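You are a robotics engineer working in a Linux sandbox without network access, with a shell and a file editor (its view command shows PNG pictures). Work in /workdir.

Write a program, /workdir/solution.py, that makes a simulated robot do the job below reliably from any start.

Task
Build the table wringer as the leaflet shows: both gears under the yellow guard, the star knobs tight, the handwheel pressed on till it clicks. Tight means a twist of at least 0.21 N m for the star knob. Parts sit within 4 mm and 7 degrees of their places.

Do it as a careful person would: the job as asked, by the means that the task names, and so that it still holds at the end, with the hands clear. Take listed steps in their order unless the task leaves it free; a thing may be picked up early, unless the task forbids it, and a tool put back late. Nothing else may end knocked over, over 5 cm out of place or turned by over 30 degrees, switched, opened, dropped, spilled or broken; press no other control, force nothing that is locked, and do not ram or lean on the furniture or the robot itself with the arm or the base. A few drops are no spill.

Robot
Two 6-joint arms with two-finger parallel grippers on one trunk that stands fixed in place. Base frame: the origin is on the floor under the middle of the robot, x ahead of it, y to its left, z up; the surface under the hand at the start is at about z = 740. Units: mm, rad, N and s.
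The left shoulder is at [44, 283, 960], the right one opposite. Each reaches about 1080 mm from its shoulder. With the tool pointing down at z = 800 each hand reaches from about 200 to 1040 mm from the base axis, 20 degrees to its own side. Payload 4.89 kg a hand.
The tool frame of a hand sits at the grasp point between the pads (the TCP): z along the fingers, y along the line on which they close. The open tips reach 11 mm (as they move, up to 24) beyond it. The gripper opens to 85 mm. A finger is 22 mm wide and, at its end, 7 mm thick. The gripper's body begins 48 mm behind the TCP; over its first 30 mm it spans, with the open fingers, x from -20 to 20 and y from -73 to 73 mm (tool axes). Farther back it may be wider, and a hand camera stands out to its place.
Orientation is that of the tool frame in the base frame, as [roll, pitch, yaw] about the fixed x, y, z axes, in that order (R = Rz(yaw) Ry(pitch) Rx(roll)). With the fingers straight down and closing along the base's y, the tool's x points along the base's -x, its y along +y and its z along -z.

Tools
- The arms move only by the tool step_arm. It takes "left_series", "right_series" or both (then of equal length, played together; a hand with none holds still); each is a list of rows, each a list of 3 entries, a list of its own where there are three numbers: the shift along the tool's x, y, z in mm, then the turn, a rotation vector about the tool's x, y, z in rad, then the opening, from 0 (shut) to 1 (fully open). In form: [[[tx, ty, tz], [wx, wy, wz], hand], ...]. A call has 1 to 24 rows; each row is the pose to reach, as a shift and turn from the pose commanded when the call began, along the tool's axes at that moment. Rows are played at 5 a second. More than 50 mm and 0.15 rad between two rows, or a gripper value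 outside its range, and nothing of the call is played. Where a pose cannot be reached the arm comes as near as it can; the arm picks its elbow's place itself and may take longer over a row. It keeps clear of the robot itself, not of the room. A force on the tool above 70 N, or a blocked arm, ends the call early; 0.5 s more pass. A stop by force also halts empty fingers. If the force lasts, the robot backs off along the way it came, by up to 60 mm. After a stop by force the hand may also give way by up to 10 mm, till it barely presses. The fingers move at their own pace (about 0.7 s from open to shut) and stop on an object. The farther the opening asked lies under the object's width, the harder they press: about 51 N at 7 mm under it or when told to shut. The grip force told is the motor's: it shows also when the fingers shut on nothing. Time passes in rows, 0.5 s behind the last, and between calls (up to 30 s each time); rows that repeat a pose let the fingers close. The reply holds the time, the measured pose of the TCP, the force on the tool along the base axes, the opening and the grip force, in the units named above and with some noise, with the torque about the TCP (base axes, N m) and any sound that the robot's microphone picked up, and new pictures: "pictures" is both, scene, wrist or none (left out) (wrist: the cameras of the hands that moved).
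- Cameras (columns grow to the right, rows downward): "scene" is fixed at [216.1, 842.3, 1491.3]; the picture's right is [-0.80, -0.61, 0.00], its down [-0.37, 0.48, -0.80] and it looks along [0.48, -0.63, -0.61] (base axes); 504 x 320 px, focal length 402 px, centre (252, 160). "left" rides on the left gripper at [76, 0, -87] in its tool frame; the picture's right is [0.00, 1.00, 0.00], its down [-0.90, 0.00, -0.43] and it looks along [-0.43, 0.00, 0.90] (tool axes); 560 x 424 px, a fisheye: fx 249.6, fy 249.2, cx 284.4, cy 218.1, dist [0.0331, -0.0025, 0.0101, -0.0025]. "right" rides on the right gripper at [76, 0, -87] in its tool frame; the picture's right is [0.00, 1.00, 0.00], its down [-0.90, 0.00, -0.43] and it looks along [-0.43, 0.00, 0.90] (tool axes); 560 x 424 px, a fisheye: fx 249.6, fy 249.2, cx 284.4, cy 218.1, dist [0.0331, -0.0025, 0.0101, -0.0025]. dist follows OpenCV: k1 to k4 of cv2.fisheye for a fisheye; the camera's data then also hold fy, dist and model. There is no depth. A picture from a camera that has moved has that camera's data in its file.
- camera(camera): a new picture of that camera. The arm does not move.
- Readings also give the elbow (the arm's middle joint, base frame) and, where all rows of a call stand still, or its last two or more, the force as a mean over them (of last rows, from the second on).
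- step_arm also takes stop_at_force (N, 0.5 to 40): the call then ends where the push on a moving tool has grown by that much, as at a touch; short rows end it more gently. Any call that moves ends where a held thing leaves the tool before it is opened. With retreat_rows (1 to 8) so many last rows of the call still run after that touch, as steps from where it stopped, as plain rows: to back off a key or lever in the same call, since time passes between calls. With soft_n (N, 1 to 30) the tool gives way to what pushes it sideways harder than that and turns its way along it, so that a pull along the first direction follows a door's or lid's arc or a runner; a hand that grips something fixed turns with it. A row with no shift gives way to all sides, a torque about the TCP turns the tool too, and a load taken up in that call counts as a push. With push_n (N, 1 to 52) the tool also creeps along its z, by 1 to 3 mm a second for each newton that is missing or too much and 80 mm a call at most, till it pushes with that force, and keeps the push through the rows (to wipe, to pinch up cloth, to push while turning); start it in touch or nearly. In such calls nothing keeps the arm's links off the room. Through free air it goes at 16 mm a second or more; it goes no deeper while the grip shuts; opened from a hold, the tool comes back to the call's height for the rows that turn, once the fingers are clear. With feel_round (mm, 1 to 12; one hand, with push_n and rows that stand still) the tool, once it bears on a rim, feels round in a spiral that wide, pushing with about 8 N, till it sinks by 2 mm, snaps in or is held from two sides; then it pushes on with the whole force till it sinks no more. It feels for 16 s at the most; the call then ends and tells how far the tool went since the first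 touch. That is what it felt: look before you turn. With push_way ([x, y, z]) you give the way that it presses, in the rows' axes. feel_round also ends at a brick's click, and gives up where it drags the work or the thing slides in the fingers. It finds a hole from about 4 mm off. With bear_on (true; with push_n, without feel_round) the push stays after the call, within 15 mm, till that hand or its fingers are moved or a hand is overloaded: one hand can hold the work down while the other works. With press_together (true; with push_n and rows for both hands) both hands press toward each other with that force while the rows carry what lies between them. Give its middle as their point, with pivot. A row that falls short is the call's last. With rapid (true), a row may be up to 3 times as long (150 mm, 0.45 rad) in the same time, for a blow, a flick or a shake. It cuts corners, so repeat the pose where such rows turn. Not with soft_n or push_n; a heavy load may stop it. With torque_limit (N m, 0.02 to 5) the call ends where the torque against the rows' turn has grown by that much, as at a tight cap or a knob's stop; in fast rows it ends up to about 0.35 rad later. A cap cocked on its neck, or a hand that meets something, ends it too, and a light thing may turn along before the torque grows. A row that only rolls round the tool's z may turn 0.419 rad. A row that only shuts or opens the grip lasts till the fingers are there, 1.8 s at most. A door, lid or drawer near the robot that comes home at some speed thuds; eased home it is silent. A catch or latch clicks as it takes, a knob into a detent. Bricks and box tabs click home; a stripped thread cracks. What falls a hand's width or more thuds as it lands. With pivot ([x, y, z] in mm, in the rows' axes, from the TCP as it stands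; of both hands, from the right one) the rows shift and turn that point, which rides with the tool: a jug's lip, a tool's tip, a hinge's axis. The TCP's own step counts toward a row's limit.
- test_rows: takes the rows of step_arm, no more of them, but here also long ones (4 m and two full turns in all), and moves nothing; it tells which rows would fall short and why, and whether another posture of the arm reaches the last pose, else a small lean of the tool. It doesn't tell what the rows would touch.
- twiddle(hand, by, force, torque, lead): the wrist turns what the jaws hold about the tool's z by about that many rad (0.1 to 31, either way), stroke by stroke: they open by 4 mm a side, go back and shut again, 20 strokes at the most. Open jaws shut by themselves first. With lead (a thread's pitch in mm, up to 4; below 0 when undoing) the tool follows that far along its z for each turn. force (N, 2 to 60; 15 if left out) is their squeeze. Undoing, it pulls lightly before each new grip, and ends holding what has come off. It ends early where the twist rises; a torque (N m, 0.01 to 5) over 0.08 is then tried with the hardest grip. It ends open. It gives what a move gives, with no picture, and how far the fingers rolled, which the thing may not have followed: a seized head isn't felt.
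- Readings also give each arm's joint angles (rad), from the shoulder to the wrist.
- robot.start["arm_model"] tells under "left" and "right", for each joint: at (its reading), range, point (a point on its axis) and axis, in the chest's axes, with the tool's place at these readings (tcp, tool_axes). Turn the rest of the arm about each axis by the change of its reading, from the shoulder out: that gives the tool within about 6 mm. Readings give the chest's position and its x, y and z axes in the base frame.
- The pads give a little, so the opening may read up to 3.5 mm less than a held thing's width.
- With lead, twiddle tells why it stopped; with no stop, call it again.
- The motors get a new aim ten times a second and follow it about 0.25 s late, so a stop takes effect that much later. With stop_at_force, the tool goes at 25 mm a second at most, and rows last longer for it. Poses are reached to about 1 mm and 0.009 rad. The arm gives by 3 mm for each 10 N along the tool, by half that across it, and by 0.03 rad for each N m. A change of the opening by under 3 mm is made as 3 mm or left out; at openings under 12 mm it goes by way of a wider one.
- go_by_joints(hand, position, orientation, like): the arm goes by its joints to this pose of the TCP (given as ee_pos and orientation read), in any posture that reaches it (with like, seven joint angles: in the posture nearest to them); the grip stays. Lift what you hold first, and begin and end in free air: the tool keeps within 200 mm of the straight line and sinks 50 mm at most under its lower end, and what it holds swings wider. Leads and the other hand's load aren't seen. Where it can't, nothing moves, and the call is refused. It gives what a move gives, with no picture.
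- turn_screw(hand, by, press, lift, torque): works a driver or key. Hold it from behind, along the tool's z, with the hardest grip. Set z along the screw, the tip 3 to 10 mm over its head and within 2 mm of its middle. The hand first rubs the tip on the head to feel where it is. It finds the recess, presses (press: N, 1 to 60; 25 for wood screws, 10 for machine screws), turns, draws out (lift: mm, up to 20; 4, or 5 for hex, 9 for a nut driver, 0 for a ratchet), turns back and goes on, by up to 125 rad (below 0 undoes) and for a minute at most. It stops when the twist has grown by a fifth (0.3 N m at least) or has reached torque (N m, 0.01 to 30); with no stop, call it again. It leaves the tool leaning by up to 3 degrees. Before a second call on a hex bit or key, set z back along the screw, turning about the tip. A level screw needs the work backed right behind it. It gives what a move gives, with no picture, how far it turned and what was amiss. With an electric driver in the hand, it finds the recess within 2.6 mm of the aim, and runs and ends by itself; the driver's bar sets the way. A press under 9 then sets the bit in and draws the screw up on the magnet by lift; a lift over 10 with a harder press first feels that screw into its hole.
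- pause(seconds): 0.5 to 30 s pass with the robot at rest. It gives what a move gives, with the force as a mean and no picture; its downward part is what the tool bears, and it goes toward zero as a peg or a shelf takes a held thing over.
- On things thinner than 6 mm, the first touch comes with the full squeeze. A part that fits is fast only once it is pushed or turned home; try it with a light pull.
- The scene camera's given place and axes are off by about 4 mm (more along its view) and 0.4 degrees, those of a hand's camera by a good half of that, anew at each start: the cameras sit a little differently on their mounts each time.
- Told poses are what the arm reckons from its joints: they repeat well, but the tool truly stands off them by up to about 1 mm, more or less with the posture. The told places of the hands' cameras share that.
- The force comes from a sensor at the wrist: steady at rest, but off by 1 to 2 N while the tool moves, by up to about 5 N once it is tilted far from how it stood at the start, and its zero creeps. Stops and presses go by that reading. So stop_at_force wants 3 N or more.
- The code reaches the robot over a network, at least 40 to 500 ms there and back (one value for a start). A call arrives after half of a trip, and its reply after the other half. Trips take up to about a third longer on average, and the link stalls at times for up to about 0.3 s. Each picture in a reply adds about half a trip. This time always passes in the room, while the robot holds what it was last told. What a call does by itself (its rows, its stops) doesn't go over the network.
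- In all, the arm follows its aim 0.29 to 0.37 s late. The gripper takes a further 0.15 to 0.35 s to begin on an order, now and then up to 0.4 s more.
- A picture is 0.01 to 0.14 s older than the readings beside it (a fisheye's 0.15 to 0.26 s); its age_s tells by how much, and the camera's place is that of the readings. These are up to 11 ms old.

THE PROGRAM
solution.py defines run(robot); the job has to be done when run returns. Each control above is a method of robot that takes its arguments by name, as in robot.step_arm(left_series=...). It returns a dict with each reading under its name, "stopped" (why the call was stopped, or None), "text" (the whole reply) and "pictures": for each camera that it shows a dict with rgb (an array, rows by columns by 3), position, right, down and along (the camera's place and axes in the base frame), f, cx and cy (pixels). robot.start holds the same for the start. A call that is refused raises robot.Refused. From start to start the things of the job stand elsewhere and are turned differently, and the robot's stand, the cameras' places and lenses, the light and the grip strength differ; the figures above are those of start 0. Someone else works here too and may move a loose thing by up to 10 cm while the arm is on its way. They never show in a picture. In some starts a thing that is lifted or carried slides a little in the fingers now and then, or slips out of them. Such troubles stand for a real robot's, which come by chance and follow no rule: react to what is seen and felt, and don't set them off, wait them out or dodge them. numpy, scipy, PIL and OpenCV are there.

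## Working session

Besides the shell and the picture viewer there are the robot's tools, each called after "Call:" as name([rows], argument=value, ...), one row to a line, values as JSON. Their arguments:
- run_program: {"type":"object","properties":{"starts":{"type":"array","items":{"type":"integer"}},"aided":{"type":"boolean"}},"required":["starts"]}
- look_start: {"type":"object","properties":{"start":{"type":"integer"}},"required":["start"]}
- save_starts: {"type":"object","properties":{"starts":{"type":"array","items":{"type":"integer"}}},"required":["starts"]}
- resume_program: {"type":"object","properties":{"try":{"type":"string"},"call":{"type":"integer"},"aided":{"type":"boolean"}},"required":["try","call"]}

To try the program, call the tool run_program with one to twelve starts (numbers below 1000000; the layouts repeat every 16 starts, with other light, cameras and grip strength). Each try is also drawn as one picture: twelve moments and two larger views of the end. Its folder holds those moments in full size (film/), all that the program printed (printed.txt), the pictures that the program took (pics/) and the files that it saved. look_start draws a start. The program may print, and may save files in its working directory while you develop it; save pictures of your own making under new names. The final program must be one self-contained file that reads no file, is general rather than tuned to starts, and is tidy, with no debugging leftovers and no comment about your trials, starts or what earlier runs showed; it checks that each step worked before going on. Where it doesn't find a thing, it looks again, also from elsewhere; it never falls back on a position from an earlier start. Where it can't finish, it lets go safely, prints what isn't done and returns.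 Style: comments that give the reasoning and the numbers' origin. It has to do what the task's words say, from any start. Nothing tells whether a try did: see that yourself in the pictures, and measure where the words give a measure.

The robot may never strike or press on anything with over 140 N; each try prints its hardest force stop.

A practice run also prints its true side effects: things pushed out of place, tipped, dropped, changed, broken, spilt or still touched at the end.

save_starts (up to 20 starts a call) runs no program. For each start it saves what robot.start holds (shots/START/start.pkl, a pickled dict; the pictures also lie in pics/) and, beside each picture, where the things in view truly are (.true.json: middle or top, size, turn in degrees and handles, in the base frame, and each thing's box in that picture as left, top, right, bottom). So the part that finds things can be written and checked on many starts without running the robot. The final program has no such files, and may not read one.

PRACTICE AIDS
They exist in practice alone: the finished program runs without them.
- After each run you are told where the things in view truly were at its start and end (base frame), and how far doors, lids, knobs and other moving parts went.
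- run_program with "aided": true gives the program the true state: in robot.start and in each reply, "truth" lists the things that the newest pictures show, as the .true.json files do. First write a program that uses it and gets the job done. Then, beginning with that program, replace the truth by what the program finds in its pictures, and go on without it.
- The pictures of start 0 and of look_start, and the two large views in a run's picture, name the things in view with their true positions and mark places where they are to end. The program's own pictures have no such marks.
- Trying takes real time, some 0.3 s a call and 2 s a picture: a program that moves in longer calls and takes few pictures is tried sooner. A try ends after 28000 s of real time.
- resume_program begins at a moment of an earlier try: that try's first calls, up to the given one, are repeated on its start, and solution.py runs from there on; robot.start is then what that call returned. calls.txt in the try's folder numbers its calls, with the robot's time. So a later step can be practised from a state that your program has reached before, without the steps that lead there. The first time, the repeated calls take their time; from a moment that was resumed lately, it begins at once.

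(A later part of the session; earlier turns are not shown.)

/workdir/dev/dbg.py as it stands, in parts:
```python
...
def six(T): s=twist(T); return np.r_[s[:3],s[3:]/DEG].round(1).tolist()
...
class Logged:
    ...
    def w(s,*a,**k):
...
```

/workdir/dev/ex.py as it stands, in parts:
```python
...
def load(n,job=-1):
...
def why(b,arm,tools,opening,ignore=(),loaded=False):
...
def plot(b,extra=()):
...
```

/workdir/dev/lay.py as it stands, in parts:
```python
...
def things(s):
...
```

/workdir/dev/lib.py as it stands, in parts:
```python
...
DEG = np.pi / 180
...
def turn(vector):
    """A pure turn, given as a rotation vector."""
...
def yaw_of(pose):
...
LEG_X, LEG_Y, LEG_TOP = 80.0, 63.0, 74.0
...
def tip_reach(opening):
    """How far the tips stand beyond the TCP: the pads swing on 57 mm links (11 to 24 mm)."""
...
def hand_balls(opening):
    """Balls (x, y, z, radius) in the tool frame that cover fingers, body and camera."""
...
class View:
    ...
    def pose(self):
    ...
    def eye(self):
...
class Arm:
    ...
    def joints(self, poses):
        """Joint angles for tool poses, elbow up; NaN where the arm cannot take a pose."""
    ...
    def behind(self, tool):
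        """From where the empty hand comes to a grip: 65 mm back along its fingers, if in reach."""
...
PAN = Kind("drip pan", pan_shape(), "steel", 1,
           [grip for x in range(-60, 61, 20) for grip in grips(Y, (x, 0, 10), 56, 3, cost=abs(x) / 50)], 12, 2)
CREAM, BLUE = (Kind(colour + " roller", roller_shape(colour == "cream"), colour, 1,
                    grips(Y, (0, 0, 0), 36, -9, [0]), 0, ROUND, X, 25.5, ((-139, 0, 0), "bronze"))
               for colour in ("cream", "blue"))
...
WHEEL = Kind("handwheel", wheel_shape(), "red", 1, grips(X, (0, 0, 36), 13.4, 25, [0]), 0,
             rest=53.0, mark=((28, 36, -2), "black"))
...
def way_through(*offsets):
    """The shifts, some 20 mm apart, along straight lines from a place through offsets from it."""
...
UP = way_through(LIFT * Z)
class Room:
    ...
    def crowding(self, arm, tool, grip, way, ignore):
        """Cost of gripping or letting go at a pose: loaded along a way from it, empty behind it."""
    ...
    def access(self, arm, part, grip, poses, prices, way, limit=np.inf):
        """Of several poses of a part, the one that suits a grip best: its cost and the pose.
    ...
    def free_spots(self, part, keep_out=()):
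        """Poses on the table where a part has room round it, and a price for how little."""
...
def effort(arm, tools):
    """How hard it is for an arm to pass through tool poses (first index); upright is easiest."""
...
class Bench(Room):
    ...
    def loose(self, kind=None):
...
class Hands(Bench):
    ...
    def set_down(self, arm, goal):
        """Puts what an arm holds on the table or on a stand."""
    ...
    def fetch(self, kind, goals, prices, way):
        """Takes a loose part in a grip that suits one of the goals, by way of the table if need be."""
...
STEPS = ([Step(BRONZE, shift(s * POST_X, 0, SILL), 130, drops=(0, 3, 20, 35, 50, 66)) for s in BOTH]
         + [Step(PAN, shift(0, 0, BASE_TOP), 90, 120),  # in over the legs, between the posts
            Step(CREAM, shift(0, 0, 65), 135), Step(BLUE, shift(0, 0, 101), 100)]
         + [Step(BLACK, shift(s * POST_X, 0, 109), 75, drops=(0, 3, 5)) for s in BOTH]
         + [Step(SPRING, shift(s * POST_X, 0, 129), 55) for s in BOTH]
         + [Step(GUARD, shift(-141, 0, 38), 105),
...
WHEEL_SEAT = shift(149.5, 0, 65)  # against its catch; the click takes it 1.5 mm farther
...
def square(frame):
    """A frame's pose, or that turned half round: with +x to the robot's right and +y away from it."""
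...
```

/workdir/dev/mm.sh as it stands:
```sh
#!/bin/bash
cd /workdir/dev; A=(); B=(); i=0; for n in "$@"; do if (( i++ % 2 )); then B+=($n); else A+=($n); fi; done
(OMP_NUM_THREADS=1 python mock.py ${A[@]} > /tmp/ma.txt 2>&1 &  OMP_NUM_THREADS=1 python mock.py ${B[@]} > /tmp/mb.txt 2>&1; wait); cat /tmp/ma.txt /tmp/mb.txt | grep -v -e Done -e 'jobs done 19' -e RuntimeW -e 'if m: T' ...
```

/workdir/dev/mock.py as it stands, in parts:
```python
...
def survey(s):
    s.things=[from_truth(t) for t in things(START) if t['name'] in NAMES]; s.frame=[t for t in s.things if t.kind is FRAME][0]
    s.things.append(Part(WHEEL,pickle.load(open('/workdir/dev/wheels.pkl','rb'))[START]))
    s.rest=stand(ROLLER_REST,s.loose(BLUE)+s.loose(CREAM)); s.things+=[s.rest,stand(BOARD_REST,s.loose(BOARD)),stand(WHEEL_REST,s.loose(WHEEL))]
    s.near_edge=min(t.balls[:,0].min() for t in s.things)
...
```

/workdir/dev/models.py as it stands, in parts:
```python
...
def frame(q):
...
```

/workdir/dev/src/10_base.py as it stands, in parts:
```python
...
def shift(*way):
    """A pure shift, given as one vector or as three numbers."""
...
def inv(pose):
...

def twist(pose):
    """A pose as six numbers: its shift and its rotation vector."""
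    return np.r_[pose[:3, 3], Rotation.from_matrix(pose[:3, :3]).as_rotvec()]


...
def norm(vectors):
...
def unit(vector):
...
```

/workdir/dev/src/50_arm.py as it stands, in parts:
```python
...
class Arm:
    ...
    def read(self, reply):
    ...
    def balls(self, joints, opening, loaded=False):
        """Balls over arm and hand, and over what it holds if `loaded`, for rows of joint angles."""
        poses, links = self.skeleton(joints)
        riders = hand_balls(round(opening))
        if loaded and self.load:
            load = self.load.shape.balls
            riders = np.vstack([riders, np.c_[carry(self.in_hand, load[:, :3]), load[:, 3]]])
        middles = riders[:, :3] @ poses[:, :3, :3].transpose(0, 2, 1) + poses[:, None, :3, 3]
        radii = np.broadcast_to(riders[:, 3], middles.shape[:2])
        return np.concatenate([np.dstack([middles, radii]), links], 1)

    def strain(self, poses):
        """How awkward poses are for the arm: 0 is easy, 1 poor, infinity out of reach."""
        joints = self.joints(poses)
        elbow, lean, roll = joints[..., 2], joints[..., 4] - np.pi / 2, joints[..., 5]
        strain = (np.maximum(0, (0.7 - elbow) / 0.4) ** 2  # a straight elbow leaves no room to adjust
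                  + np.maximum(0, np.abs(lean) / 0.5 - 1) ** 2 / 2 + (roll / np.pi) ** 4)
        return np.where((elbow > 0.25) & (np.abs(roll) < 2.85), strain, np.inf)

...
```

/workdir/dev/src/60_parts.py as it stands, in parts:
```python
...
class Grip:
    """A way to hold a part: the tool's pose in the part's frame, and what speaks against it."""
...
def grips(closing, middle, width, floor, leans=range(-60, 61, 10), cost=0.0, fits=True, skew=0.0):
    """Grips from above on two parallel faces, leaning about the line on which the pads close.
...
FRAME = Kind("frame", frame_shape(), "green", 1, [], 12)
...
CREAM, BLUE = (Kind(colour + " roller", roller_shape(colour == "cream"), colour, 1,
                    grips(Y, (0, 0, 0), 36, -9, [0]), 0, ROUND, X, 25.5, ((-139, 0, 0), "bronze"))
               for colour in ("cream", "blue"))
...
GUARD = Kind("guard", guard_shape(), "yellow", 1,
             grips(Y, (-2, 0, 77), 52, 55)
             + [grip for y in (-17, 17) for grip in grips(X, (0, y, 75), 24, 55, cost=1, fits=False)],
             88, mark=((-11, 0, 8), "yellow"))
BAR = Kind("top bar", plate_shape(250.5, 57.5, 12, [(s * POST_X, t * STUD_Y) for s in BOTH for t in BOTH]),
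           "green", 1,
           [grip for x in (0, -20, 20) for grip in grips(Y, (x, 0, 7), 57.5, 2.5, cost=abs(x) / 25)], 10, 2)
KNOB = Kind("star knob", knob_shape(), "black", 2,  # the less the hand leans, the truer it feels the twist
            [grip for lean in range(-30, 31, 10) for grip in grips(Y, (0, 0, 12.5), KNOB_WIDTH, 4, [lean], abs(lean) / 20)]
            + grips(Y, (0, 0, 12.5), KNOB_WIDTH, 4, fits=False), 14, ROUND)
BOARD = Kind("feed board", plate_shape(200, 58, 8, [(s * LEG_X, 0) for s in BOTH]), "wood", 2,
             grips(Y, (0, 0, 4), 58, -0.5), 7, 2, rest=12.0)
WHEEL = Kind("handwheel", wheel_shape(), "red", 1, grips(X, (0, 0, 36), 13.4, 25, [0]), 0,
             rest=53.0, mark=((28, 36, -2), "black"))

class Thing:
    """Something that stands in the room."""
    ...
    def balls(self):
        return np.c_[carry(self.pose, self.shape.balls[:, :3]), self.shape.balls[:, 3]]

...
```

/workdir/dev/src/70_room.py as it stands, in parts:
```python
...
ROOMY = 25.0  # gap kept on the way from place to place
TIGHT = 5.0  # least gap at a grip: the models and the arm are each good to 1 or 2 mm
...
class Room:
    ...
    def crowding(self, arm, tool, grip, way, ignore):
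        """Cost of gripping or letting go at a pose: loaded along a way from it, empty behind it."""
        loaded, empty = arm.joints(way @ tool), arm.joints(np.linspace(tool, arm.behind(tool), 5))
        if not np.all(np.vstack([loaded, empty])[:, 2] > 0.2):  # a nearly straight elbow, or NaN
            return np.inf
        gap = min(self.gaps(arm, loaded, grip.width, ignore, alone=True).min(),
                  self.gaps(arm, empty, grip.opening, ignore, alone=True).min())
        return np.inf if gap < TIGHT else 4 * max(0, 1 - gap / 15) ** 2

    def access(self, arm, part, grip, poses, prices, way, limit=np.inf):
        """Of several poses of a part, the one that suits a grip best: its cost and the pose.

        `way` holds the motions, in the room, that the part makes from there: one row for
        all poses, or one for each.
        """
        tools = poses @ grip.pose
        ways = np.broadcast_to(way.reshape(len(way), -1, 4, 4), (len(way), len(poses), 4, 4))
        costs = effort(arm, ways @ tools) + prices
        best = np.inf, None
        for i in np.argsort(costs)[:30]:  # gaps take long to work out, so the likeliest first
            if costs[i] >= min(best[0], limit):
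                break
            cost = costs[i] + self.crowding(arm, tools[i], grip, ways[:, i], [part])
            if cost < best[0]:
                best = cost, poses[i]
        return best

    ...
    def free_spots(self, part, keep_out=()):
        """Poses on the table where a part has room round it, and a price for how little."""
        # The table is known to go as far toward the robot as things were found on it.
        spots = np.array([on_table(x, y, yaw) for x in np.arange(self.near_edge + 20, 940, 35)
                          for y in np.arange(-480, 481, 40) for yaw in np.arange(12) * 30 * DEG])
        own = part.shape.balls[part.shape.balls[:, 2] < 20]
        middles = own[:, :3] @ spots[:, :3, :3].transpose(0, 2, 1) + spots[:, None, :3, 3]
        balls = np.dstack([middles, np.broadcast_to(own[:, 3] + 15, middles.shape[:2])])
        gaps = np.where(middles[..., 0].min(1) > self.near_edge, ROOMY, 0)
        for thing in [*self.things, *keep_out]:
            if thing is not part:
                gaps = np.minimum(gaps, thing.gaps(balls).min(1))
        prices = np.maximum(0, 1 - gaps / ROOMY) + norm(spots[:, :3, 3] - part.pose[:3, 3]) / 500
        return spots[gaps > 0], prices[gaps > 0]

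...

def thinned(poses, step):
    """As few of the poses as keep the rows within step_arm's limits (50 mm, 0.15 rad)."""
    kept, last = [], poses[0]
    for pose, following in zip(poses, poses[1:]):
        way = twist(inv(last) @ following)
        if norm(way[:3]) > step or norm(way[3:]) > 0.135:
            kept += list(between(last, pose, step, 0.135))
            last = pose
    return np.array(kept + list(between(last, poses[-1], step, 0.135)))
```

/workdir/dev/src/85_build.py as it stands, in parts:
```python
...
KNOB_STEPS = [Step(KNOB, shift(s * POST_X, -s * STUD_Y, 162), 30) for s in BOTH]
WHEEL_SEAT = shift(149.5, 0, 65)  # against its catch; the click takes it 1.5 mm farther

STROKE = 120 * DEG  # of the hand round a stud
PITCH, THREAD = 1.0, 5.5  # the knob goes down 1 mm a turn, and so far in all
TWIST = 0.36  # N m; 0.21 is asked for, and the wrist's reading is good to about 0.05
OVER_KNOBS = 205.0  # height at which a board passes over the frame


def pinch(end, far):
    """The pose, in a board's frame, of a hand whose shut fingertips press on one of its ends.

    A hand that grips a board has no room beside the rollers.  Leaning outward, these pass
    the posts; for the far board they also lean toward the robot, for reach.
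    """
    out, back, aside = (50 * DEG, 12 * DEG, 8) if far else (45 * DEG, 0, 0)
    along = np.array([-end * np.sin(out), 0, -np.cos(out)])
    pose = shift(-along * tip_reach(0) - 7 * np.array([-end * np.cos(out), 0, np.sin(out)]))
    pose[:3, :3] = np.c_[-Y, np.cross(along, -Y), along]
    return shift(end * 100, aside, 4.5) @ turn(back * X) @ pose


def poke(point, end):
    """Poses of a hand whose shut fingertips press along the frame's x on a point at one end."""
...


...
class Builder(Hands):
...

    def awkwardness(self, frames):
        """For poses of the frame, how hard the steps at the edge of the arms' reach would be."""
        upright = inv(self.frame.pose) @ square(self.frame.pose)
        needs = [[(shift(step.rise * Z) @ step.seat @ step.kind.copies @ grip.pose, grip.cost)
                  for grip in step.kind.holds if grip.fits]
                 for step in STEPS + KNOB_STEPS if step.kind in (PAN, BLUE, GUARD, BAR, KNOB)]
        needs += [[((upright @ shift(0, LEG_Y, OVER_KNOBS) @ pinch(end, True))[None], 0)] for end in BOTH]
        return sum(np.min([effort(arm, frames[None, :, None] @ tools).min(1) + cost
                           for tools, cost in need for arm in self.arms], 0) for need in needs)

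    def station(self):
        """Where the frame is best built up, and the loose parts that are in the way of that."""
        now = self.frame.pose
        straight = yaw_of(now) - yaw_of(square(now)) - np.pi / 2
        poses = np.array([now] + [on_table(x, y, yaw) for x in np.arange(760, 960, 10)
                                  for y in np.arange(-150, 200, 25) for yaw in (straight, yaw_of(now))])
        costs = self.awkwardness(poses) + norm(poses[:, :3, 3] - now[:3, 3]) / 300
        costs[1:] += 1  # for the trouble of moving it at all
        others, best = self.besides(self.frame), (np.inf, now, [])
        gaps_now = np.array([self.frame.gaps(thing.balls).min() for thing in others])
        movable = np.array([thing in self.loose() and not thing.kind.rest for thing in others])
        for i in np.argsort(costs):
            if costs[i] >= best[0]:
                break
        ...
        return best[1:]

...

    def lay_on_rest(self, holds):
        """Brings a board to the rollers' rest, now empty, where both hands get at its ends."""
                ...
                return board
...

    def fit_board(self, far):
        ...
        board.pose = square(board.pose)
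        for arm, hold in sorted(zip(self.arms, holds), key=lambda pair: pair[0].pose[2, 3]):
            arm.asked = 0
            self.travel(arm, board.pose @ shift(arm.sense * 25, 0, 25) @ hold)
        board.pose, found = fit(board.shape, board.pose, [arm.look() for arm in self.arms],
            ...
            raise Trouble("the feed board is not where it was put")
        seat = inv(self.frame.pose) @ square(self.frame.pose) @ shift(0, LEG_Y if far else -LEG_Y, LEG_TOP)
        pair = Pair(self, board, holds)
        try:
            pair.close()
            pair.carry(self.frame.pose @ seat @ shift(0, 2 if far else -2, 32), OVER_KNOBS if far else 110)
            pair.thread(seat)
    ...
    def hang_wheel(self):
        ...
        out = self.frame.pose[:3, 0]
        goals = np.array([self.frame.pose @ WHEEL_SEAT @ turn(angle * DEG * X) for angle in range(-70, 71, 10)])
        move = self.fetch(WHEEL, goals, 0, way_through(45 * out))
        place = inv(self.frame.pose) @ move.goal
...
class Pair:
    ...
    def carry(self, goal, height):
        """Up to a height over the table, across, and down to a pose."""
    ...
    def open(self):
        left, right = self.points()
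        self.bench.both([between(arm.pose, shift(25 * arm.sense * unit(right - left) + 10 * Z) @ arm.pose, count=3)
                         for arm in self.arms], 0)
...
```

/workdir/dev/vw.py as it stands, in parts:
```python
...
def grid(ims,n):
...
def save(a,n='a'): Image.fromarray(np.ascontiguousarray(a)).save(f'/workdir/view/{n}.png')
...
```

```bash
cd /workdir/dev; cat > t26.py <<'E'
from ex import *
for n in (5,8):
    b=load(n); w=b.loose(PAN)[0]; sp,pr=b.free_spots(w); print(n,b.near_edge,len(sp))
    st=STEPS[2]; door=-st.door*square(b.frame.pose)[:3,1]; way=way_through(st.rise*Z,st.rise*Z+door)
    ok=[]
    for g in PAN.holds:
        c=b.access(b.right,w,g,b.frame.pose@st.seat@PAN.copies,0,way)[0]
        if c<np.inf: ok.append(g)
    print(len(ok),[six(g.pose) for g in ok][:4])
    E=np.min([effort(b.right,sp[None]@g.pose) for g in ok],0)
    print([ (six(s)[:2],round(yaw_of(s)/DEG),round(e,1)) for s,e in zip(sp,E) if e<np.inf][:10])
b=load(14); w=b.loose(WHEEL)[0]; out=b.frame.pose[:3,0]
for arm in b.arms:
  for gi,grip in enumerate(WHEEL.holds):
    print(arm.side,gi,'take',b.access(arm,w,grip,w.pose@w.kind.copies,0,UP)[0])
    for ang in (-60,-50,-40,40,50,60):
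        P=b.frame.pose@WHEEL_SEAT@turn(ang*DEG*X); tool=P@grip.pose; way=way_through(45*out)
        print('   ',ang,arm.joints(tool),why(b,arm,way@tool,grip.opening,[w]))
E
python t26.py
```

```text
5 658.6294442868259 36
28 [[-57.4, 0.0, 24.6, 179.3, 0.0, -15.7], [-54.4, 0.0, 25.5, 177.3, 0.0, -31.3], [-50.9, 0.0, 25.8, -0.0, -150.0, -0.0], [-40.0, 0.0, 23.0, 180.0, -0.0, 0.0]]
[]
8 688.7376137146179 4
16 [[-54.4, 0.0, 25.5, 177.3, 0.0, -31.3], [-50.9, 0.0, 25.8, -0.0, -150.0, -0.0], [-40.0, 0.0, 23.0, 180.0, -0.0, 0.0], [-34.4, 0.0, 25.5, -0.0, -160.0, -0.0]]
[]
left 0 take inf
    -60 [ 0.38  0.99  1.56  3.54  2.01 -2.86] ([(6.1, 'frame', [5.0, 18.0, 18.0, 6.0]), (12.1, 'feed board', [-6.0, 37.0, -26.0, 8.0])], 'elbow 1.56')
    -50 [ 0.36  0.9   1.55  3.26  1.94 -2.81] ([(6.1, 'frame', [5.0, 18.0, 18.0, 6.0]), (11.2, 'blue roller', [5.0, 18.0, 18.0, 6.0])], 'elbow 1.55')
    -40 [ 0.33  0.85  1.49  2.98  1.87 -2.77] ([(3.7, 'frame', [12.0, 20.0, -21.0, 7.0]), (7.7, 'blue roller', [5.0, 18.0, 18.0, 6.0])], 'elbow 1.49')
    40 [nan nan nan nan nan nan] unreachable
    50 [nan nan nan nan nan nan] unreachable
    60 [nan nan nan nan nan nan] unreachable
left 1 take inf
    -60 [0.38 0.99 1.56 3.54 2.01 0.28] ([(6.1, 'frame', [-5.0, -18.0, 18.0, 6.0]), (12.1, 'feed board', [6.0, -37.0, -26.0, 8.0])], 'elbow 1.56')
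    -50 [0.36 0.9  1.55 3.26 1.94 0.34] ([(6.1, 'frame', [-5.0, -18.0, 18.0, 6.0]), (11.2, 'blue roller', [-5.0, -18.0, 18.0, 6.0])], 'elbow 1.55')
    -40 [0.33 0.85 1.49 2.98 1.87 0.37] ([(3.7, 'frame', [-12.0, -20.0, -21.0, 7.0]), (7.7, 'blue roller', [-5.0, -18.0, 18.0, 6.0])], 'elbow 1.49')
    40 [nan nan nan nan nan nan] unreachable
    50 [nan nan nan nan nan nan] unreachable
    60 [nan nan nan nan nan nan] unreachable
right 0 take 6.279672967074603e-05
    -60 [ 0.55  1.11  1.26  3.38  1.92 -2.93] ([(6.1, 'frame', [5.0, 18.0, 18.0, 6.0]), (12.1, 'feed board', [-6.0, 37.0, -26.0, 8.0])], 'elbow 1.15')
    -50 [ 0.53  1.04  1.23  3.11  1.87 -2.88] ([(6.1, 'frame', [-5.0, 18.0, 18.0, 6.0]), (11.2, 'blue roller', [5.0, 18.0, 18.0, 6.0])], 'elbow 1.12')
    -40 [ 0.51  1.01  1.15  2.83  1.81 -2.85] ([(3.7, 'frame', [12.0, 20.0, -21.0, 7.0]), (7.7, 'blue roller', [5.0, 18.0, 18.0, 6.0])], 'elbow 1.04')
    40 [nan nan nan nan nan nan] unreachable
    50 [nan nan nan nan nan nan] unreachable
    60 [nan nan nan nan nan nan] unreachable
right 1 take inf
    -60 [0.55 1.11 1.26 3.38 1.92 0.21] ([(6.1, 'frame', [-5.0, -18.0, 18.0, 6.0]), (12.1, 'feed board', [6.0, -37.0, -26.0, 8.0])], 'elbow 1.15')
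    -50 [0.53 1.04 1.23 3.11 1.87 0.26] ([(6.1, 'frame', [-5.0, -18.0, 18.0, 6.0]), (11.2, 'blue roller', [-5.0, -18.0, 18.0, 6.0])], 'elbow 1.12')
    -40 [0.51 1.01 1.15 2.83 1.81 0.29] ([(3.7, 'frame', [-12.0, -20.0, -21.0, 7.0]), (7.7, 'blue roller', [-5.0, -18.0, 18.0, 6.0])], 'elbow 1.04')
    40 [nan nan nan nan nan nan] unreachable
    50 [nan nan nan nan nan nan] unreachable
    60 [nan nan nan nan nan nan] unreachable
```

```bash
cd /workdir/dev; python - <<'E'
def sub(p,a,b,n=1):
    s=open(p).read(); assert s.count(a)>=1,(p,a); open(p,'w').write(s.replace(a,b))
def cut(p,a,b,new):
    s=open(p).read(); i=s.index(a); j=s.index(b,i); open(p,'w').write(s[:i]+new+s[j:])
sub('src/10_base.py','def twist(pose):','''def carry_balls(poses, balls):
    """Balls (x, y, z, radius) that ride with a pose, or with each of several."""
    middles = balls[:, :3] @ np.swapaxes(poses[..., :3, :3], -1, -2) + poses[..., None, :3, 3]
    return np.concatenate([middles, np.broadcast_to(balls[:, 3:], (*middles.shape[:-1], 1))], -1)


def twist(pose):''')
cut('src/50_arm.py','            load = self.load.shape.balls','    def strain','''            riders = np.vstack([riders, carry_balls(self.in_hand, self.load.shape.balls)])
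        return np.concatenate([carry_balls(poses, riders), links], 1)

''')
sub('src/50_arm.py','np.abs(roll) < 2.85','np.abs(roll) < 2.95')
sub('src/60_parts.py','return np.c_[carry(self.pose, self.shape.balls[:, :3]), self.shape.balls[:, 3]]','return carry_balls(self.pose, self.shape.balls)')
cut('src/70_room.py','        own = part.shape.balls','        for thing in [*self.things','''        balls = carry_balls(spots, part.shape.balls[part.shape.balls[:, 2] < 20] + [0, 0, 0, 15])
        gaps = np.where(balls[..., 0].min(1) > self.near_edge, ROOMY, 0)
''')
sub('src/60_parts.py','''grips(X, (0, 0, 36), 13.4, 25, [0]), 0,
             rest=53.0''','''  # by its rim, at the top or beside it
             [Grip(turn(angle * DEG * X) @ grip.pose, grip.width, abs(angle) / 40, True, 0)
              for angle in range(-40, 41, 20) for grip in grips(X, (0, 0, 36), 13.4, 25, [0])],
             0, rest=53.0''')
sub('src/60_parts.py','"red", 1,   #','"red", 1,  #')
B='src/85_build.py'
sub(B,'''the click takes it 1.5 mm farther
''','''the click takes it 1.5 mm farther
WHEEL_SEATS = np.array([WHEEL_SEAT @ turn(angle * DEG * X) for angle in range(-100, 101, 10)])
''')
sub(B,'''        goals = np.array([self.frame.pose @ WHEEL_SEAT @ turn(angle * DEG * X) for angle in range(-70, 71, 10)])
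        move = self.fetch(WHEEL, goals, 0,''','''        move = self.fetch(WHEEL, self.frame.pose @ WHEEL_SEATS, 0,''')
cut(B,'def pinch(','def poke(','''def pinches(end, far):
    """Poses, in a board's frame, of a hand whose shut fingertips press on one end; and prices.

    A hand that grips a board has no room beside the rollers.  Leaning outward, these pass
    the posts; leaning back toward the robot, they reach farther.
    """
    poses, prices = [], []
    for out, back in itertools.product(np.array([50, 42, 35, 28]) * DEG, np.array([0, 12]) * DEG):
        along = np.array([-end * np.sin(out), 0, -np.cos(out)])
        pose = shift(-along * tip_reach(0) - 7 * np.array([-end * np.cos(out), 0, np.sin(out)]))
        pose[:3, :3] = np.c_[-Y, np.cross(along, -Y), along]
        poses.append(shift(end * 100, 8 if far else -8, 4.5) @ turn(back * X) @ pose)
        prices.append(2 * (np.cos(out) - 0.6) + back)
    return np.array(poses), np.array(prices)


''')
cut(B,'    def awkwardness(','    def station(','''    def awkwardness(self, frames):
        """For poses of the frame, how hard the steps at the edge of the arms' reach would be."""
        bare, total = Thing(FRAME.shape, np.eye(4)), 0
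        needs = [(step.kind, step.seat @ step.kind.copies, step.rise)
                 for step in STEPS + KNOB_STEPS if step.kind in (PAN, BLUE, GUARD, BAR, KNOB)]
        for kind, seats, rise in needs + [(WHEEL, WHEEL_SEATS, 0)]:
            lying, least = np.vstack([part.pose @ kind.copies for part in self.loose(kind)]), 9
            for grip, arm in itertools.product(kind.holds, self.arms):
                tools = seats @ grip.pose
                tools = tools[bare.gaps(carry_balls(tools, hand_balls(round(grip.opening)))).min(1) > 1]
                if grip.fits and len(tools):
                    taking = min(3, effort(arm, lying[None] @ grip.pose).min())  # 3 for a stopover
                    leaving = effort(arm, frames[None, :, None] @ shift(rise * Z) @ tools).min(1)
                    least = np.minimum(least, grip.cost + taking + leaving)
            total = total + least
        over = inv(self.frame.pose) @ square(self.frame.pose) @ shift(0, LEG_Y, OVER_KNOBS)
        for arm in self.arms:
            holds, prices = pinches(arm.sense, True)
            total += (effort(arm, frames[None, :, None] @ over @ holds) + prices).min(1, initial=9)
        return total

''')
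cut(B,'    def lay_on_rest(','        for arm, hold in sorted(zip(self.arms, holds), key','''    def pinch_for(self, arm, spots, seat, far):
        """For poses of a board, the best way for an arm to pinch it there and at its seat, and the cost."""
        def cost(pose, hold, height):
            tools = np.vstack([way_through(height * Z), way_through(20 * (arm.sense * pose[:3, 0] + Z))]) @ pose @ hold
            if effort(arm, tools) == np.inf:
                return np.inf
            return effort(arm, tools) + nearness(self.gaps(arm, arm.joints(tools), 0, self.loose(BOARD), alone=True))

        holds, prices = pinches(arm.sense, far)
        prices += [cost(seat, hold, (OVER_KNOBS if far else OVER_PINS) - LEG_TOP) for hold in holds]
        costs = np.array([[price + cost(spot, hold, 60) for hold, price in zip(holds, prices)] for spot in spots])
        return holds[costs.argmin(1)], costs.min(1)

    def lay_on_rest(self, seat, far):
        """Brings a board to the rollers' rest, now empty, where both hands get at its ends."""
        rest = square(self.rest.pose)
        for board in self.loose(BOARD):
            if norm(board.pose[:2, 3] - rest[:2, 3]) < 60:  # left there by an earlier try
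                return board
        # A board lies firmly on two neighbouring ribs of each rail; these pairs are 32.5 mm apart.
        spots = np.array([rest @ shift(0, (a + b) / 2, 13.5) @ turn(np.arctan2(b - a, 138) * Z) @ shift(along * X)
                          for a, b in itertools.product((-32.5, 0, 32.5), repeat=2) for along in (-22, 0, 22)])
        prices = (norm(spots[:, :3, 3] - rest[:3, 3]) / 100
                  + sum(self.pinch_for(arm, spots, seat, far)[1] for arm in self.arms))
        move = self.fetch(BOARD, (spots[:, None] @ BOARD.copies).reshape(-1, 4, 4), np.repeat(prices, 2), UP)
        self.set_down(move.arm, move.goal)
        return move.part

    def fit_board(self, far):
        seat = square(self.frame.pose) @ shift(0, LEG_Y if far else -LEG_Y, LEG_TOP)
        board = self.lay_on_rest(seat, far)
        board.pose = square(board.pose)
        holds = [self.pinch_for(arm, [board.pose], seat, far)[0][0] for arm in self.arms]
        seat, height = inv(self.frame.pose) @ seat, OVER_KNOBS if far else OVER_PINS
''')
sub(B,'''        seat = inv(self.frame.pose) @ square(self.frame.pose) @ shift(0, LEG_Y if far else -LEG_Y, LEG_TOP)
''','')
sub(B,'OVER_KNOBS if far else 110','height')
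sub(B,'OVER_KNOBS = 205.0  # height at which a board passes over the frame','OVER_KNOBS, OVER_PINS = 205.0, 110.0  # heights at which the far and the near board are carried')
sub(B,'shift(arm.sense * 25, 0, 25) @ hold','shift(arm.sense * 20, 0, 20) @ hold')
sub(B,'shift(25 * arm.sense * unit(right - left) + 10 * Z)','shift(18 * (arm.sense * unit(right - left) + Z))')
R='src/70_room.py'
cut(R,'        gap = min(self.gaps(arm, loaded','    def access','''        return nearness(np.r_[self.gaps(arm, loaded, grip.width, ignore, alone=True),
                              self.gaps(arm, empty, grip.opening, ignore, alone=True)])

''')
sub(R,'def thinned(','''def nearness(gaps):
    """The cost of coming so near to things."""
    return np.inf if gaps.min() < TIGHT else 4 * max(0, 1 - gaps.min() / 15) ** 2


def thinned(''')
E
./build.sh dbg.py;  ./mm.sh $(seq 0 15)
```

```text
1927 ../solution.py
0  STATION [873.4, 24.2, -100.0] -> [820.0, 50.0, -90.0] clear [] 32s t=476.0
     bron:l4.0/50d20 bron:l4.0/20d66 drip:l1.9/10 crea:l0.3/0 blue:l0.1/0 blac:l1.2/10 blac:r1.2/10 spri:l1.6/10 spri:l2.0/10 guar:l1.0/30 top :l0.9/10 knob:l1.8/0 knob:l2.0/10 boar:r3.1/10 boar:r2.5/10 hand:r1.6/50
2  STATION [861.3, -60.1, 85.0] -> [840.0, 50.0, 90.0] clear [] 44s t=533.0
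     bron:l4.4/30d66 bron:l4.2/0d66 drip:l2.6/10 crea:l0.5/30 blue:l0.2/15 blac:r1.2/20 blac:r2.1/30 spri:r1.7/0 spri:l1.6/10 guar:r1.6/30 top :l0.8/10 knob:l2.3/20 knob:l1.8/0 boar:r3.7/10 boar:r3.0/10 hand:r2.1/50
4  STATION [892.7, 16.2, -99.0] -> [860.0, 50.0, -90.0] clear [] 30s t=486.2
     bron:l4.0/10d66 bron:l4.1/20d66 drip:l2.7/10 crea:l0.1/15 blue:l0.1/15 blac:r1.9/40 blac:r1.2/20 spri:l1.6/10 spri:r2.0/20 guar:l1.0/10 top :l0.9/20 knob:l1.9/0 knob:l2.6/20 boar:r3.5/10 boar:r2.7/10 hand:r1.6/50
   TROUBLE no grip brings a cream roller to its place
Not done: cream roller call 54
jobs done 5 of 19
6  STATION [931.4, -8.6, -77.0] -> [860.0, 100.0, -90.0] clear ['guard'] 8s t=115.0
     guar:l0.5/10 bron:l4.0/10d66 bron:l4.3/20d66 drip:l1.9/10
   TROUBLE no grip brings a drip pan to its place
Not done: drip pan call 53
jobs done 4 of 19
8  STATION [961.3, -139.9, -85.0] -> [910.0, 25.0, -90.0] clear ['star knob'] 15s t=116.6
     knob:l1.5/20 bron:l4.1/10d66 bron:l5.5/20d-36 bron:l4.0/50d20
10  STATION [882.1, -91.7, -78.0] -> [830.0, 0.0, -90.0] clear [] 35s t=511.4
     bron:l4.0/10d66 bron:l4.7/30d66 drip:l2.0/10 crea:l0.1/15 blue:l0.4/15 blac:r1.3/20 blac:r1.7/30 spri:l1.6/10 spri:r2.0/20 guar:l1.6/10 guar:l1.1/10 top :l0.8/10 knob:l1.8/0 knob:l2.8/20 boar:r2.4/10 boar:r2.4/10 hand:r1.6/50
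12  STATION [890.8, -124.9, -83.0] -> [860.0, 0.0, -83.0] clear ['bronze block'] 34s t=513.0
     bron:l1.9/20d-36 bron:l4.0/50d20 bron:l4.4/30d66 drip:l2.8/10 crea:l0.2/15 blue:l0.4/15 blac:l1.2/20 blac:r1.2/20 spri:l1.6/10 spri:r2.0/20 guar:l3.4/50 top :l0.8/20 knob:l1.9/10 knob:r1.8/0 boar:r3.3/10 boar:r2.4/10 hand:r1.6/50
14  STATION [865.9, -50.1, 98.0] -> [840.0, -25.0, 90.0] clear [] 43s t=559.2
     bron:l4.3/30d66 bron:l4.2/10d66 drip:l2.0/10 crea:r0.3/15 blue:r0.5/15 blac:r1.2/20 blac:r1.8/20 spri:r1.7/0 spri:l1.6/10 guar:l1.5/0 guar:r1.0/10 top :l0.9/20 knob:r1.9/10 knob:l1.9/10 boar:r2.6/10 boar:r2.4/10 hand:r2.1/50
1  STATION [948.6, 72.1, -84.0] -> [920.0, 25.0, -90.0] clear [] 42s t=546.6
     bron:l4.0/50d20 bron:l4.0/50d20 drip:l5.2/20 drip:l3.7/30 crea:l0.2/30 blue:l0.7/15 blac:r2.6/50 blac:r1.3/20 spri:l1.7/10 spri:l3.3/30 guar:l1.7/20 top :l1.8/40 knob:l2.9/20 knob:l3.2/20 knob:r2.3/10 boar:r6.4/20 boar:r2.7/30 hand:r1.6/50
   TROUBLE no grip brings a cream roller to its place
Not done: cream roller call 65
jobs done 5 of 19
3  STATION [918.6, -8.3, -107.0] -> [850.0, 50.0, -90.0] clear ['guard'] 11s t=136.0
     guar:l0.2/0 bron:r4.0/50d20 bron:l4.1/20d66 drip:l3.9/20 drip:l2.0/10
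5  STATION [986.7, -80.8, -99.0] -> [910.0, 50.0, -90.0] clear ['black block', 'bronze block', 'drip pan', 'spring', 'spring'] 35s t=599.4
     blac:r0.2/10 bron:l1.9/20d-36 drip:l2.4/20 spri:l1.5/20 spri:l1.6/20 bron:l4.0/50d20 bron:l4.3/30d66 drip:l2.6/20 crea:r0.2/30 blue:l0.2/15 blac:l1.4/20 blac:r1.6/20 spri:l1.6/10 spri:l2.6/30 guar:l1.4/20 top :l1.4/30 knob:l2.4/20 knob:r3.4/30 boar:r6.6/10 boar:r2.4/10 hand:r1.6/50
7  STATION [867.8, -40.0, 87.0] -> [860.0, 50.0, 90.0] clear [] 48s t=557.0
     bron:l4.0/50d20 bron:l4.0/10d66 drip:l2.0/10 crea:l1.9/15 blue:l0.5/15 blac:r1.2/20 blac:l1.4/10 spri:r1.9/10 spri:l1.6/10 guar:l2.8/30 guar:r1.0/10 top :l0.9/20 knob:l2.6/20 knob:l1.9/0 boar:r3.4/10 boar:r2.7/10 hand:r2.4/50
   TROUBLE no grip brings a cream roller to its place
Not done: cream roller call 70
jobs done 5 of 19
9  STATION [854.0, -122.0, -94.0] -> [830.0, 0.0, -94.0] clear ['bronze block', 'guard'] 11s t=160.6
     bron:l2.0/20d-36 guar:l0.6/0 bron:l4.0/50d20 bron:r4.0/50d20 drip:l2.2/10
11  STATION [903.4, 67.4, -104.0] -> [870.0, 75.0, -90.0] clear [] 28s t=504.6
     bron:l4.0/50d20 bron:l4.0/50d20 drip:l1.9/10 crea:l0.1/15 blue:l0.4/15 blac:l1.3/20 blac:r1.2/20 spri:l1.6/10 spri:l2.0/20 guar:l2.1/30 guar:l1.0/10 top :l0.9/20 knob:l1.9/10 knob:l2.4/20 boar:r3.5/10 boar:r2.4/10 hand:r1.6/50
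13  STATION [851.8, -39.0, -87.0] -> [820.0, 0.0, -90.0] clear [] 36s t=519.4
     bron:l4.0/10d66 bron:r7.0/40d-36 bron:r4.2/0d66 drip:l2.4/0 crea:l0.2/15 blue:r0.1/15 blac:r1.2/20 blac:r1.2/20 spri:l1.6/10 spri:r1.6/0 guar:l1.2/20 top :l0.8/10 knob:l1.8/0 knob:r2.3/20 boar:r2.4/10 boar:r2.4/10 hand:r1.6/50
15  STATION [847.7, -3.0, -91.0] -> [847.7, -3.0, -91.0] clear [] 34s t=528.0
     bron:l4.5/20d66 bron:l9.2/42d-36 bron:r4.1/20d66 drip:l2.0/10 crea:l0.1/15 blue:r0.1/15 blac:l1.2/20 blac:r1.2/20 spri:l1.6/10 spri:l2.3/20 guar:l1.9/20 guar:l1.1/10 top :l0.9/20 knob:l1.9/10 knob:l3.3/30 boar:r2.7/10 boar:r2.6/10 hand:r1.6/50
```

```bash
cd /workdir/dev; cat > t27.py <<'E'
from ex import *
from vw import grid,save
ims=[]
for n in (3,6,9):
    b=load(n); ims.append(plot(b)[50:,150:1250]); w=b.loose(CREAM)[0]
    for a in b.arms:
        for g in CREAM.holds[:1]:
            for k in (0,1,2,-1,-2):
                tool=w.pose@CREAM.copies[k]@g.pose
                print(n,a.side,k,why(b,a,np.linspace(tool,a.behind(tool),5),g.opening,[w]))
    print()
b=load(8); ims.append(plot(b)[50:,150:1250]); w=b.loose(PAN)[0]
st=STEPS[2]; door=-st.door*square(b.frame.pose)[:3,1]; way=way_through(st.rise*Z,st.rise*Z+door)
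for a in b.arms:
    for g in PAN.holds:
        c=b.access(a,w,g,b.frame.pose@st.seat@PAN.copies,0,way)[0]
        if c<np.inf: print(a.side,six(g.pose),round(c,1),[why(b,a,w.pose@k@g.pose,g.opening,[w]) for k in PAN.copies])
save(cv2.resize(grid(ims,2),None,fx=.75,fy=.75,interpolation=cv2.INTER_AREA))
E
python t27.py | cut -c1-330 | grep -v 'right.*unreach' | head -40
```

```text
3 left 0 ([(-1.5, 'frame', [-6.0, -48.0, -28.0, 8.0]), (13.2, 'blue roller', [-5.0, 30.0, 15.0, 6.0])], 'elbow 1.05')
3 left 1 ([(3.1, 'blue roller', [-6.0, 48.0, -28.0, 8.0]), (9.4, 'stand', [-5.0, 30.0, 15.0, 6.0])], 'elbow 1.33')
3 left 2 ([(-7.5, 'blue roller', [-6.0, 48.0, -28.0, 8.0]), (2.3, 'stand', [-5.0, 30.0, 15.0, 6.0])], 'elbow 1.49')
3 left -1 ([(-7.5, 'frame', [-6.0, -52.0, -40.0, 8.0]), (13.9, 'blue roller', [-5.0, 30.0, 15.0, 6.0])], 'elbow 0.58')
3 left -2 unreachable
3 right 0 ([(-1.5, 'frame', [-6.0, -48.0, -28.0, 8.0]), (13.2, 'blue roller', [-5.0, 30.0, 5.0, 6.0])], 'elbow 1.22')
3 right 1 ([(3.1, 'blue roller', [-6.0, 48.0, -28.0, 8.0]), (9.4, 'stand', [-5.0, 30.0, 15.0, 6.0])], 'elbow 1.48')
3 right 2 ([(-7.5, 'blue roller', [-6.0, 48.0, -28.0, 8.0]), (2.3, 'stand', [-5.0, 30.0, 15.0, 6.0])], 'elbow 1.63')
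3 right -1 ([(-7.5, 'frame', [-6.0, -52.0, -40.0, 8.0]), (13.9, 'blue roller', [-5.0, 30.0, 15.0, 6.0])], 'elbow 0.84')
3 right -2 ([(-14.4, 'frame', [0.0, 0.0, -140.0, 41.0]), (8.3, 'table', [-5.0, -30.0, 15.0, 6.0])], 'elbow 0.33')

6 left 0 ([(4.0, 'frame', [6.0, -52.0, -40.0, 8.0]), (12.5, 'blue roller', [5.0, 30.0, 5.0, 6.0])], 'elbow 1.19')
6 left 1 ([(3.1, 'blue roller', [-6.0, 48.0, -28.0, 8.0]), (9.4, 'stand', [-5.0, 30.0, 15.0, 6.0])], 'elbow 1.43')
6 left 2 ([(-7.5, 'blue roller', [-6.0, 48.0, -28.0, 8.0]), (2.3, 'stand', [-5.0, 30.0, 15.0, 6.0])], 'elbow 1.56')
6 left -1 ([(-0.5, 'frame', [6.0, -48.0, -28.0, 8.0]), (13.2, 'blue roller', [5.0, 30.0, 15.0, 6.0])], 'elbow 0.84')
6 left -2 ([(-5.9, 'frame', [12.0, -31.0, -23.0, 7.0]), (8.3, 'table', [-5.0, -30.0, 15.0, 6.0])], 'elbow 0.32')
6 right 0 ([(4.0, 'frame', [6.0, -52.0, -40.0, 8.0]), (12.5, 'blue roller', [-5.0, 30.0, 5.0, 6.0])], 'elbow 1.05')
6 right 1 ([(3.1, 'blue roller', [-6.0, 48.0, -28.0, 8.0]), (9.4, 'stand', [-5.0, 30.0, 15.0, 6.0])], 'elbow 1.35')
6 right 2 ([(-7.5, 'blue roller', [-6.0, 48.0, -28.0, 8.0]), (2.3, 'stand', [-5.0, 30.0, 15.0, 6.0])], 'elbow 1.53')
6 right -1 ([(-0.5, 'frame', [6.0, -48.0, -28.0, 8.0]), (13.2, 'blue roller', [5.0, 30.0, 15.0, 6.0])], 'elbow 0.52')

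9 left 0 ([(-7.5, 'frame', [6.0, -48.0, -28.0, 8.0]), (12.8, 'blue roller', [5.0, 30.0, 5.0, 6.0])], 'elbow 1.05')
9 left 1 ([(3.1, 'blue roller', [-6.0, 48.0, -28.0, 8.0]), (5.7, 'frame', [6.0, -48.0, -28.0, 8.0])], 'elbow 1.33')
9 left 2 ([(-7.5, 'blue roller', [-6.0, 48.0, -28.0, 8.0]), (2.3, 'stand', [-5.0, 30.0, 15.0, 6.0])], 'elbow 1.50')
9 left -1 ([(-7.5, 'frame', [6.0, -48.0, -28.0, 8.0]), (13.5, 'blue roller', [-5.0, 30.0, 15.0, 6.0])], 'elbow 0.56')
9 left -2 unreachable
9 right 0 ([(-7.5, 'frame', [6.0, -48.0, -28.0, 8.0]), (12.8, 'blue roller', [5.0, 30.0, 5.0, 6.0])], 'elbow 1.34')
9 right 1 ([(3.1, 'blue roller', [-6.0, 48.0, -28.0, 8.0]), (5.7, 'frame', [6.0, -48.0, -28.0, 8.0])], 'elbow 1.57')
9 right 2 ([(-7.5, 'blue roller', [-6.0, 48.0, -28.0, 8.0]), (2.3, 'stand', [-5.0, 30.0, 15.0, 6.0])], 'elbow 1.71')
9 right -1 ([(-7.5, 'frame', [6.0, -48.0, -28.0, 8.0]), (13.5, 'blue roller', [-5.0, 30.0, 15.0, 6.0])], 'elbow 1.01')
9 right -2 ([(-7.0, 'frame', [7.0, -40.0, -26.0, 7.0]), (8.3, 'table', [-5.0, -30.0, 15.0, 6.0])], 'elbow 0.51')

left [-50.9, 0.0, 25.8, -0.0, -150.0, -0.0] 1.7 ['unreachable', 'unreachable']
left [-30.9, 0.0, 25.8, -0.0, -150.0, -0.0] 1.5 ['unreachable', ([(12.7, 'table', [-5.0, -40.0, 11.0, 6.0]), (24.5, 'top bar', [5.0, -40.0, 11.0, 6.0])], 'elbow 0.89')]
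left [30.9, 0.0, 25.8, 173.9, -0.0, 46.6] 1.5 [([(12.7, 'table', [-5.0, -40.0, 11.0, 6.0]), (24.5, 'top bar', [5.0, -40.0, 11.0, 6.0])], 'elbow 0.89'), 'unreachable']
left [50.9, 0.0, 25.8, 173.9, -0.0, 46.6] 1.7 ['unreachable', 'unreachable']
```

View /workdir/view/a.png

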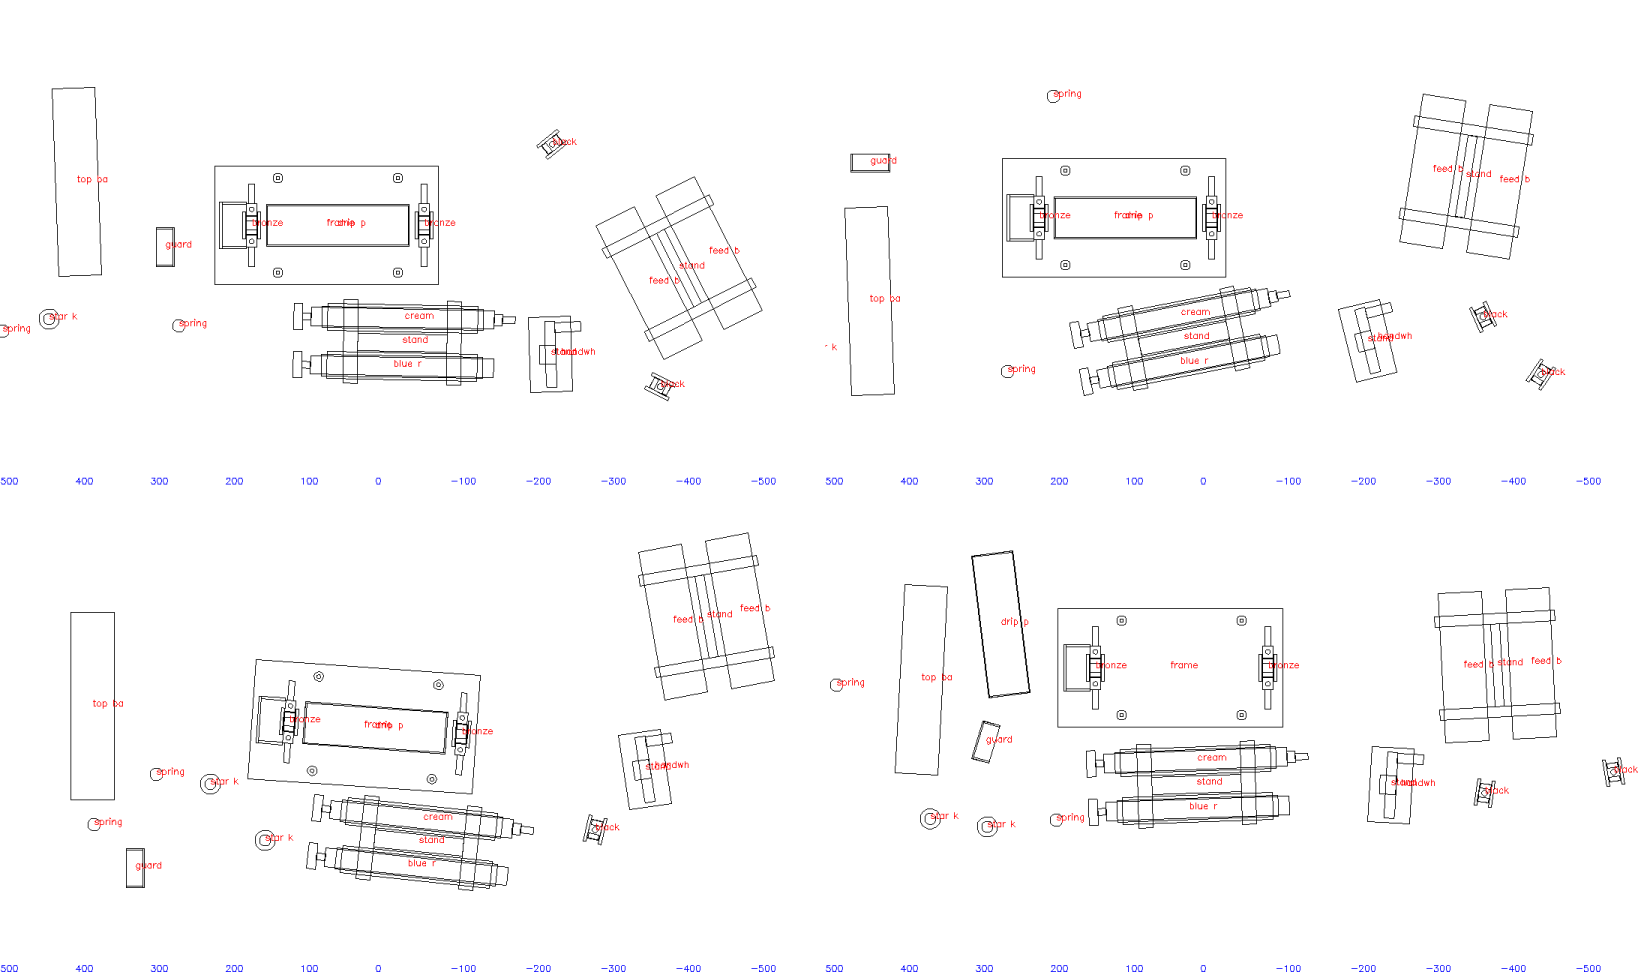

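```bash
cd /workdir/dev; cat > ed.py <<'E'
def sub(p,a,b):
    p='/workdir/dev/'+p; s=open(p).read(); assert s.count(a)>=1,(p,a); open(p,'w').write(s.replace(a,b))
def cut(p,a,b,new):
    p='/workdir/dev/'+p; s=open(p).read(); i=s.index(a); j=s.index(b,i); open(p,'w').write(s[:i]+new+s[j:])
BASE,SHAPES,HAND,VIEW,ARM,PARTS,SEARCH,ROOM,BENCH,HANDS,BUILD=['src/'+n+'.py' for n in '10_base 20_shapes 30_hand 40_view 50_arm 60_parts 65_search 70_room 75_bench 80_handling 85_build'.split()]
E
cat > t28.py <<'E'
from ex import *
b=load(8); w=b.loose(PAN)[0]; a=b.left
for g in PAN.holds:
    if abs(abs(g.pose[0,3])-30.9)<.1 and abs(g.pose[2,3]-25.8)<.1:
        for k in PAN.copies:
            t=w.pose@k@g.pose; print(a.joints(t),a.joints(UP[-1]@t),a.joints(a.behind(t)),effort(a,UP@t),b.crowding(a,t,g,UP,[w]))
st=STEPS[2]; door=-st.door*square(b.frame.pose)[:3,1]; way=way_through(st.rise*Z,st.rise*Z+door)
sp,pr=b.free_spots(w); print(len(sp),[six(s) for s in sp])
E
python t28.py
```

```text
[nan nan nan nan nan nan] [nan nan nan nan nan nan] [nan nan nan nan nan nan] inf inf
[0.04 1.19 0.89 2.6  1.65 0.14] [0.04 1.14 0.89 2.55 1.65 0.14] [0.04 1.04 1.05 2.61 1.65 0.14] 0.06699113467044492 0.3917157530667686
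[nan nan nan nan nan nan] [nan nan nan nan nan nan] [nan nan nan nan nan nan] inf inf
[ 0.04  1.19  0.89  2.6   1.65 -3.  ] [ 0.04  1.14  0.89  2.55  1.65 -3.  ] [ 0.04  1.04  1.05  2.61  1.65 -3.  ] inf 0.3917157530667686
[ 0.04  1.19  0.89  2.6   1.65 -3.  ] [ 0.04  1.14  0.89  2.55  1.65 -3.  ] [ 0.04  1.04  1.05  2.61  1.65 -3.  ] inf 0.3917157530667686
[nan nan nan nan nan nan] [nan nan nan nan nan nan] [nan nan nan nan nan nan] inf inf
[0.04 1.19 0.89 2.6  1.65 0.14] [0.04 1.14 0.89 2.55 1.65 0.14] [0.04 1.04 1.05 2.61 1.65 0.14] 0.06699113467044492 0.3917157530667686
[nan nan nan nan nan nan] [nan nan nan nan nan nan] [nan nan nan nan nan nan] inf inf
4 [[918.7, -200.0, 740.0, 0.0, 0.0, 150.0], [918.7, -200.0, 740.0, 0.0, 0.0, -30.0], [918.7, -160.0, 740.0, 0.0, 0.0, 0.0], [918.7, -160.0, 740.0, 0.0, 0.0, 180.0]]
```

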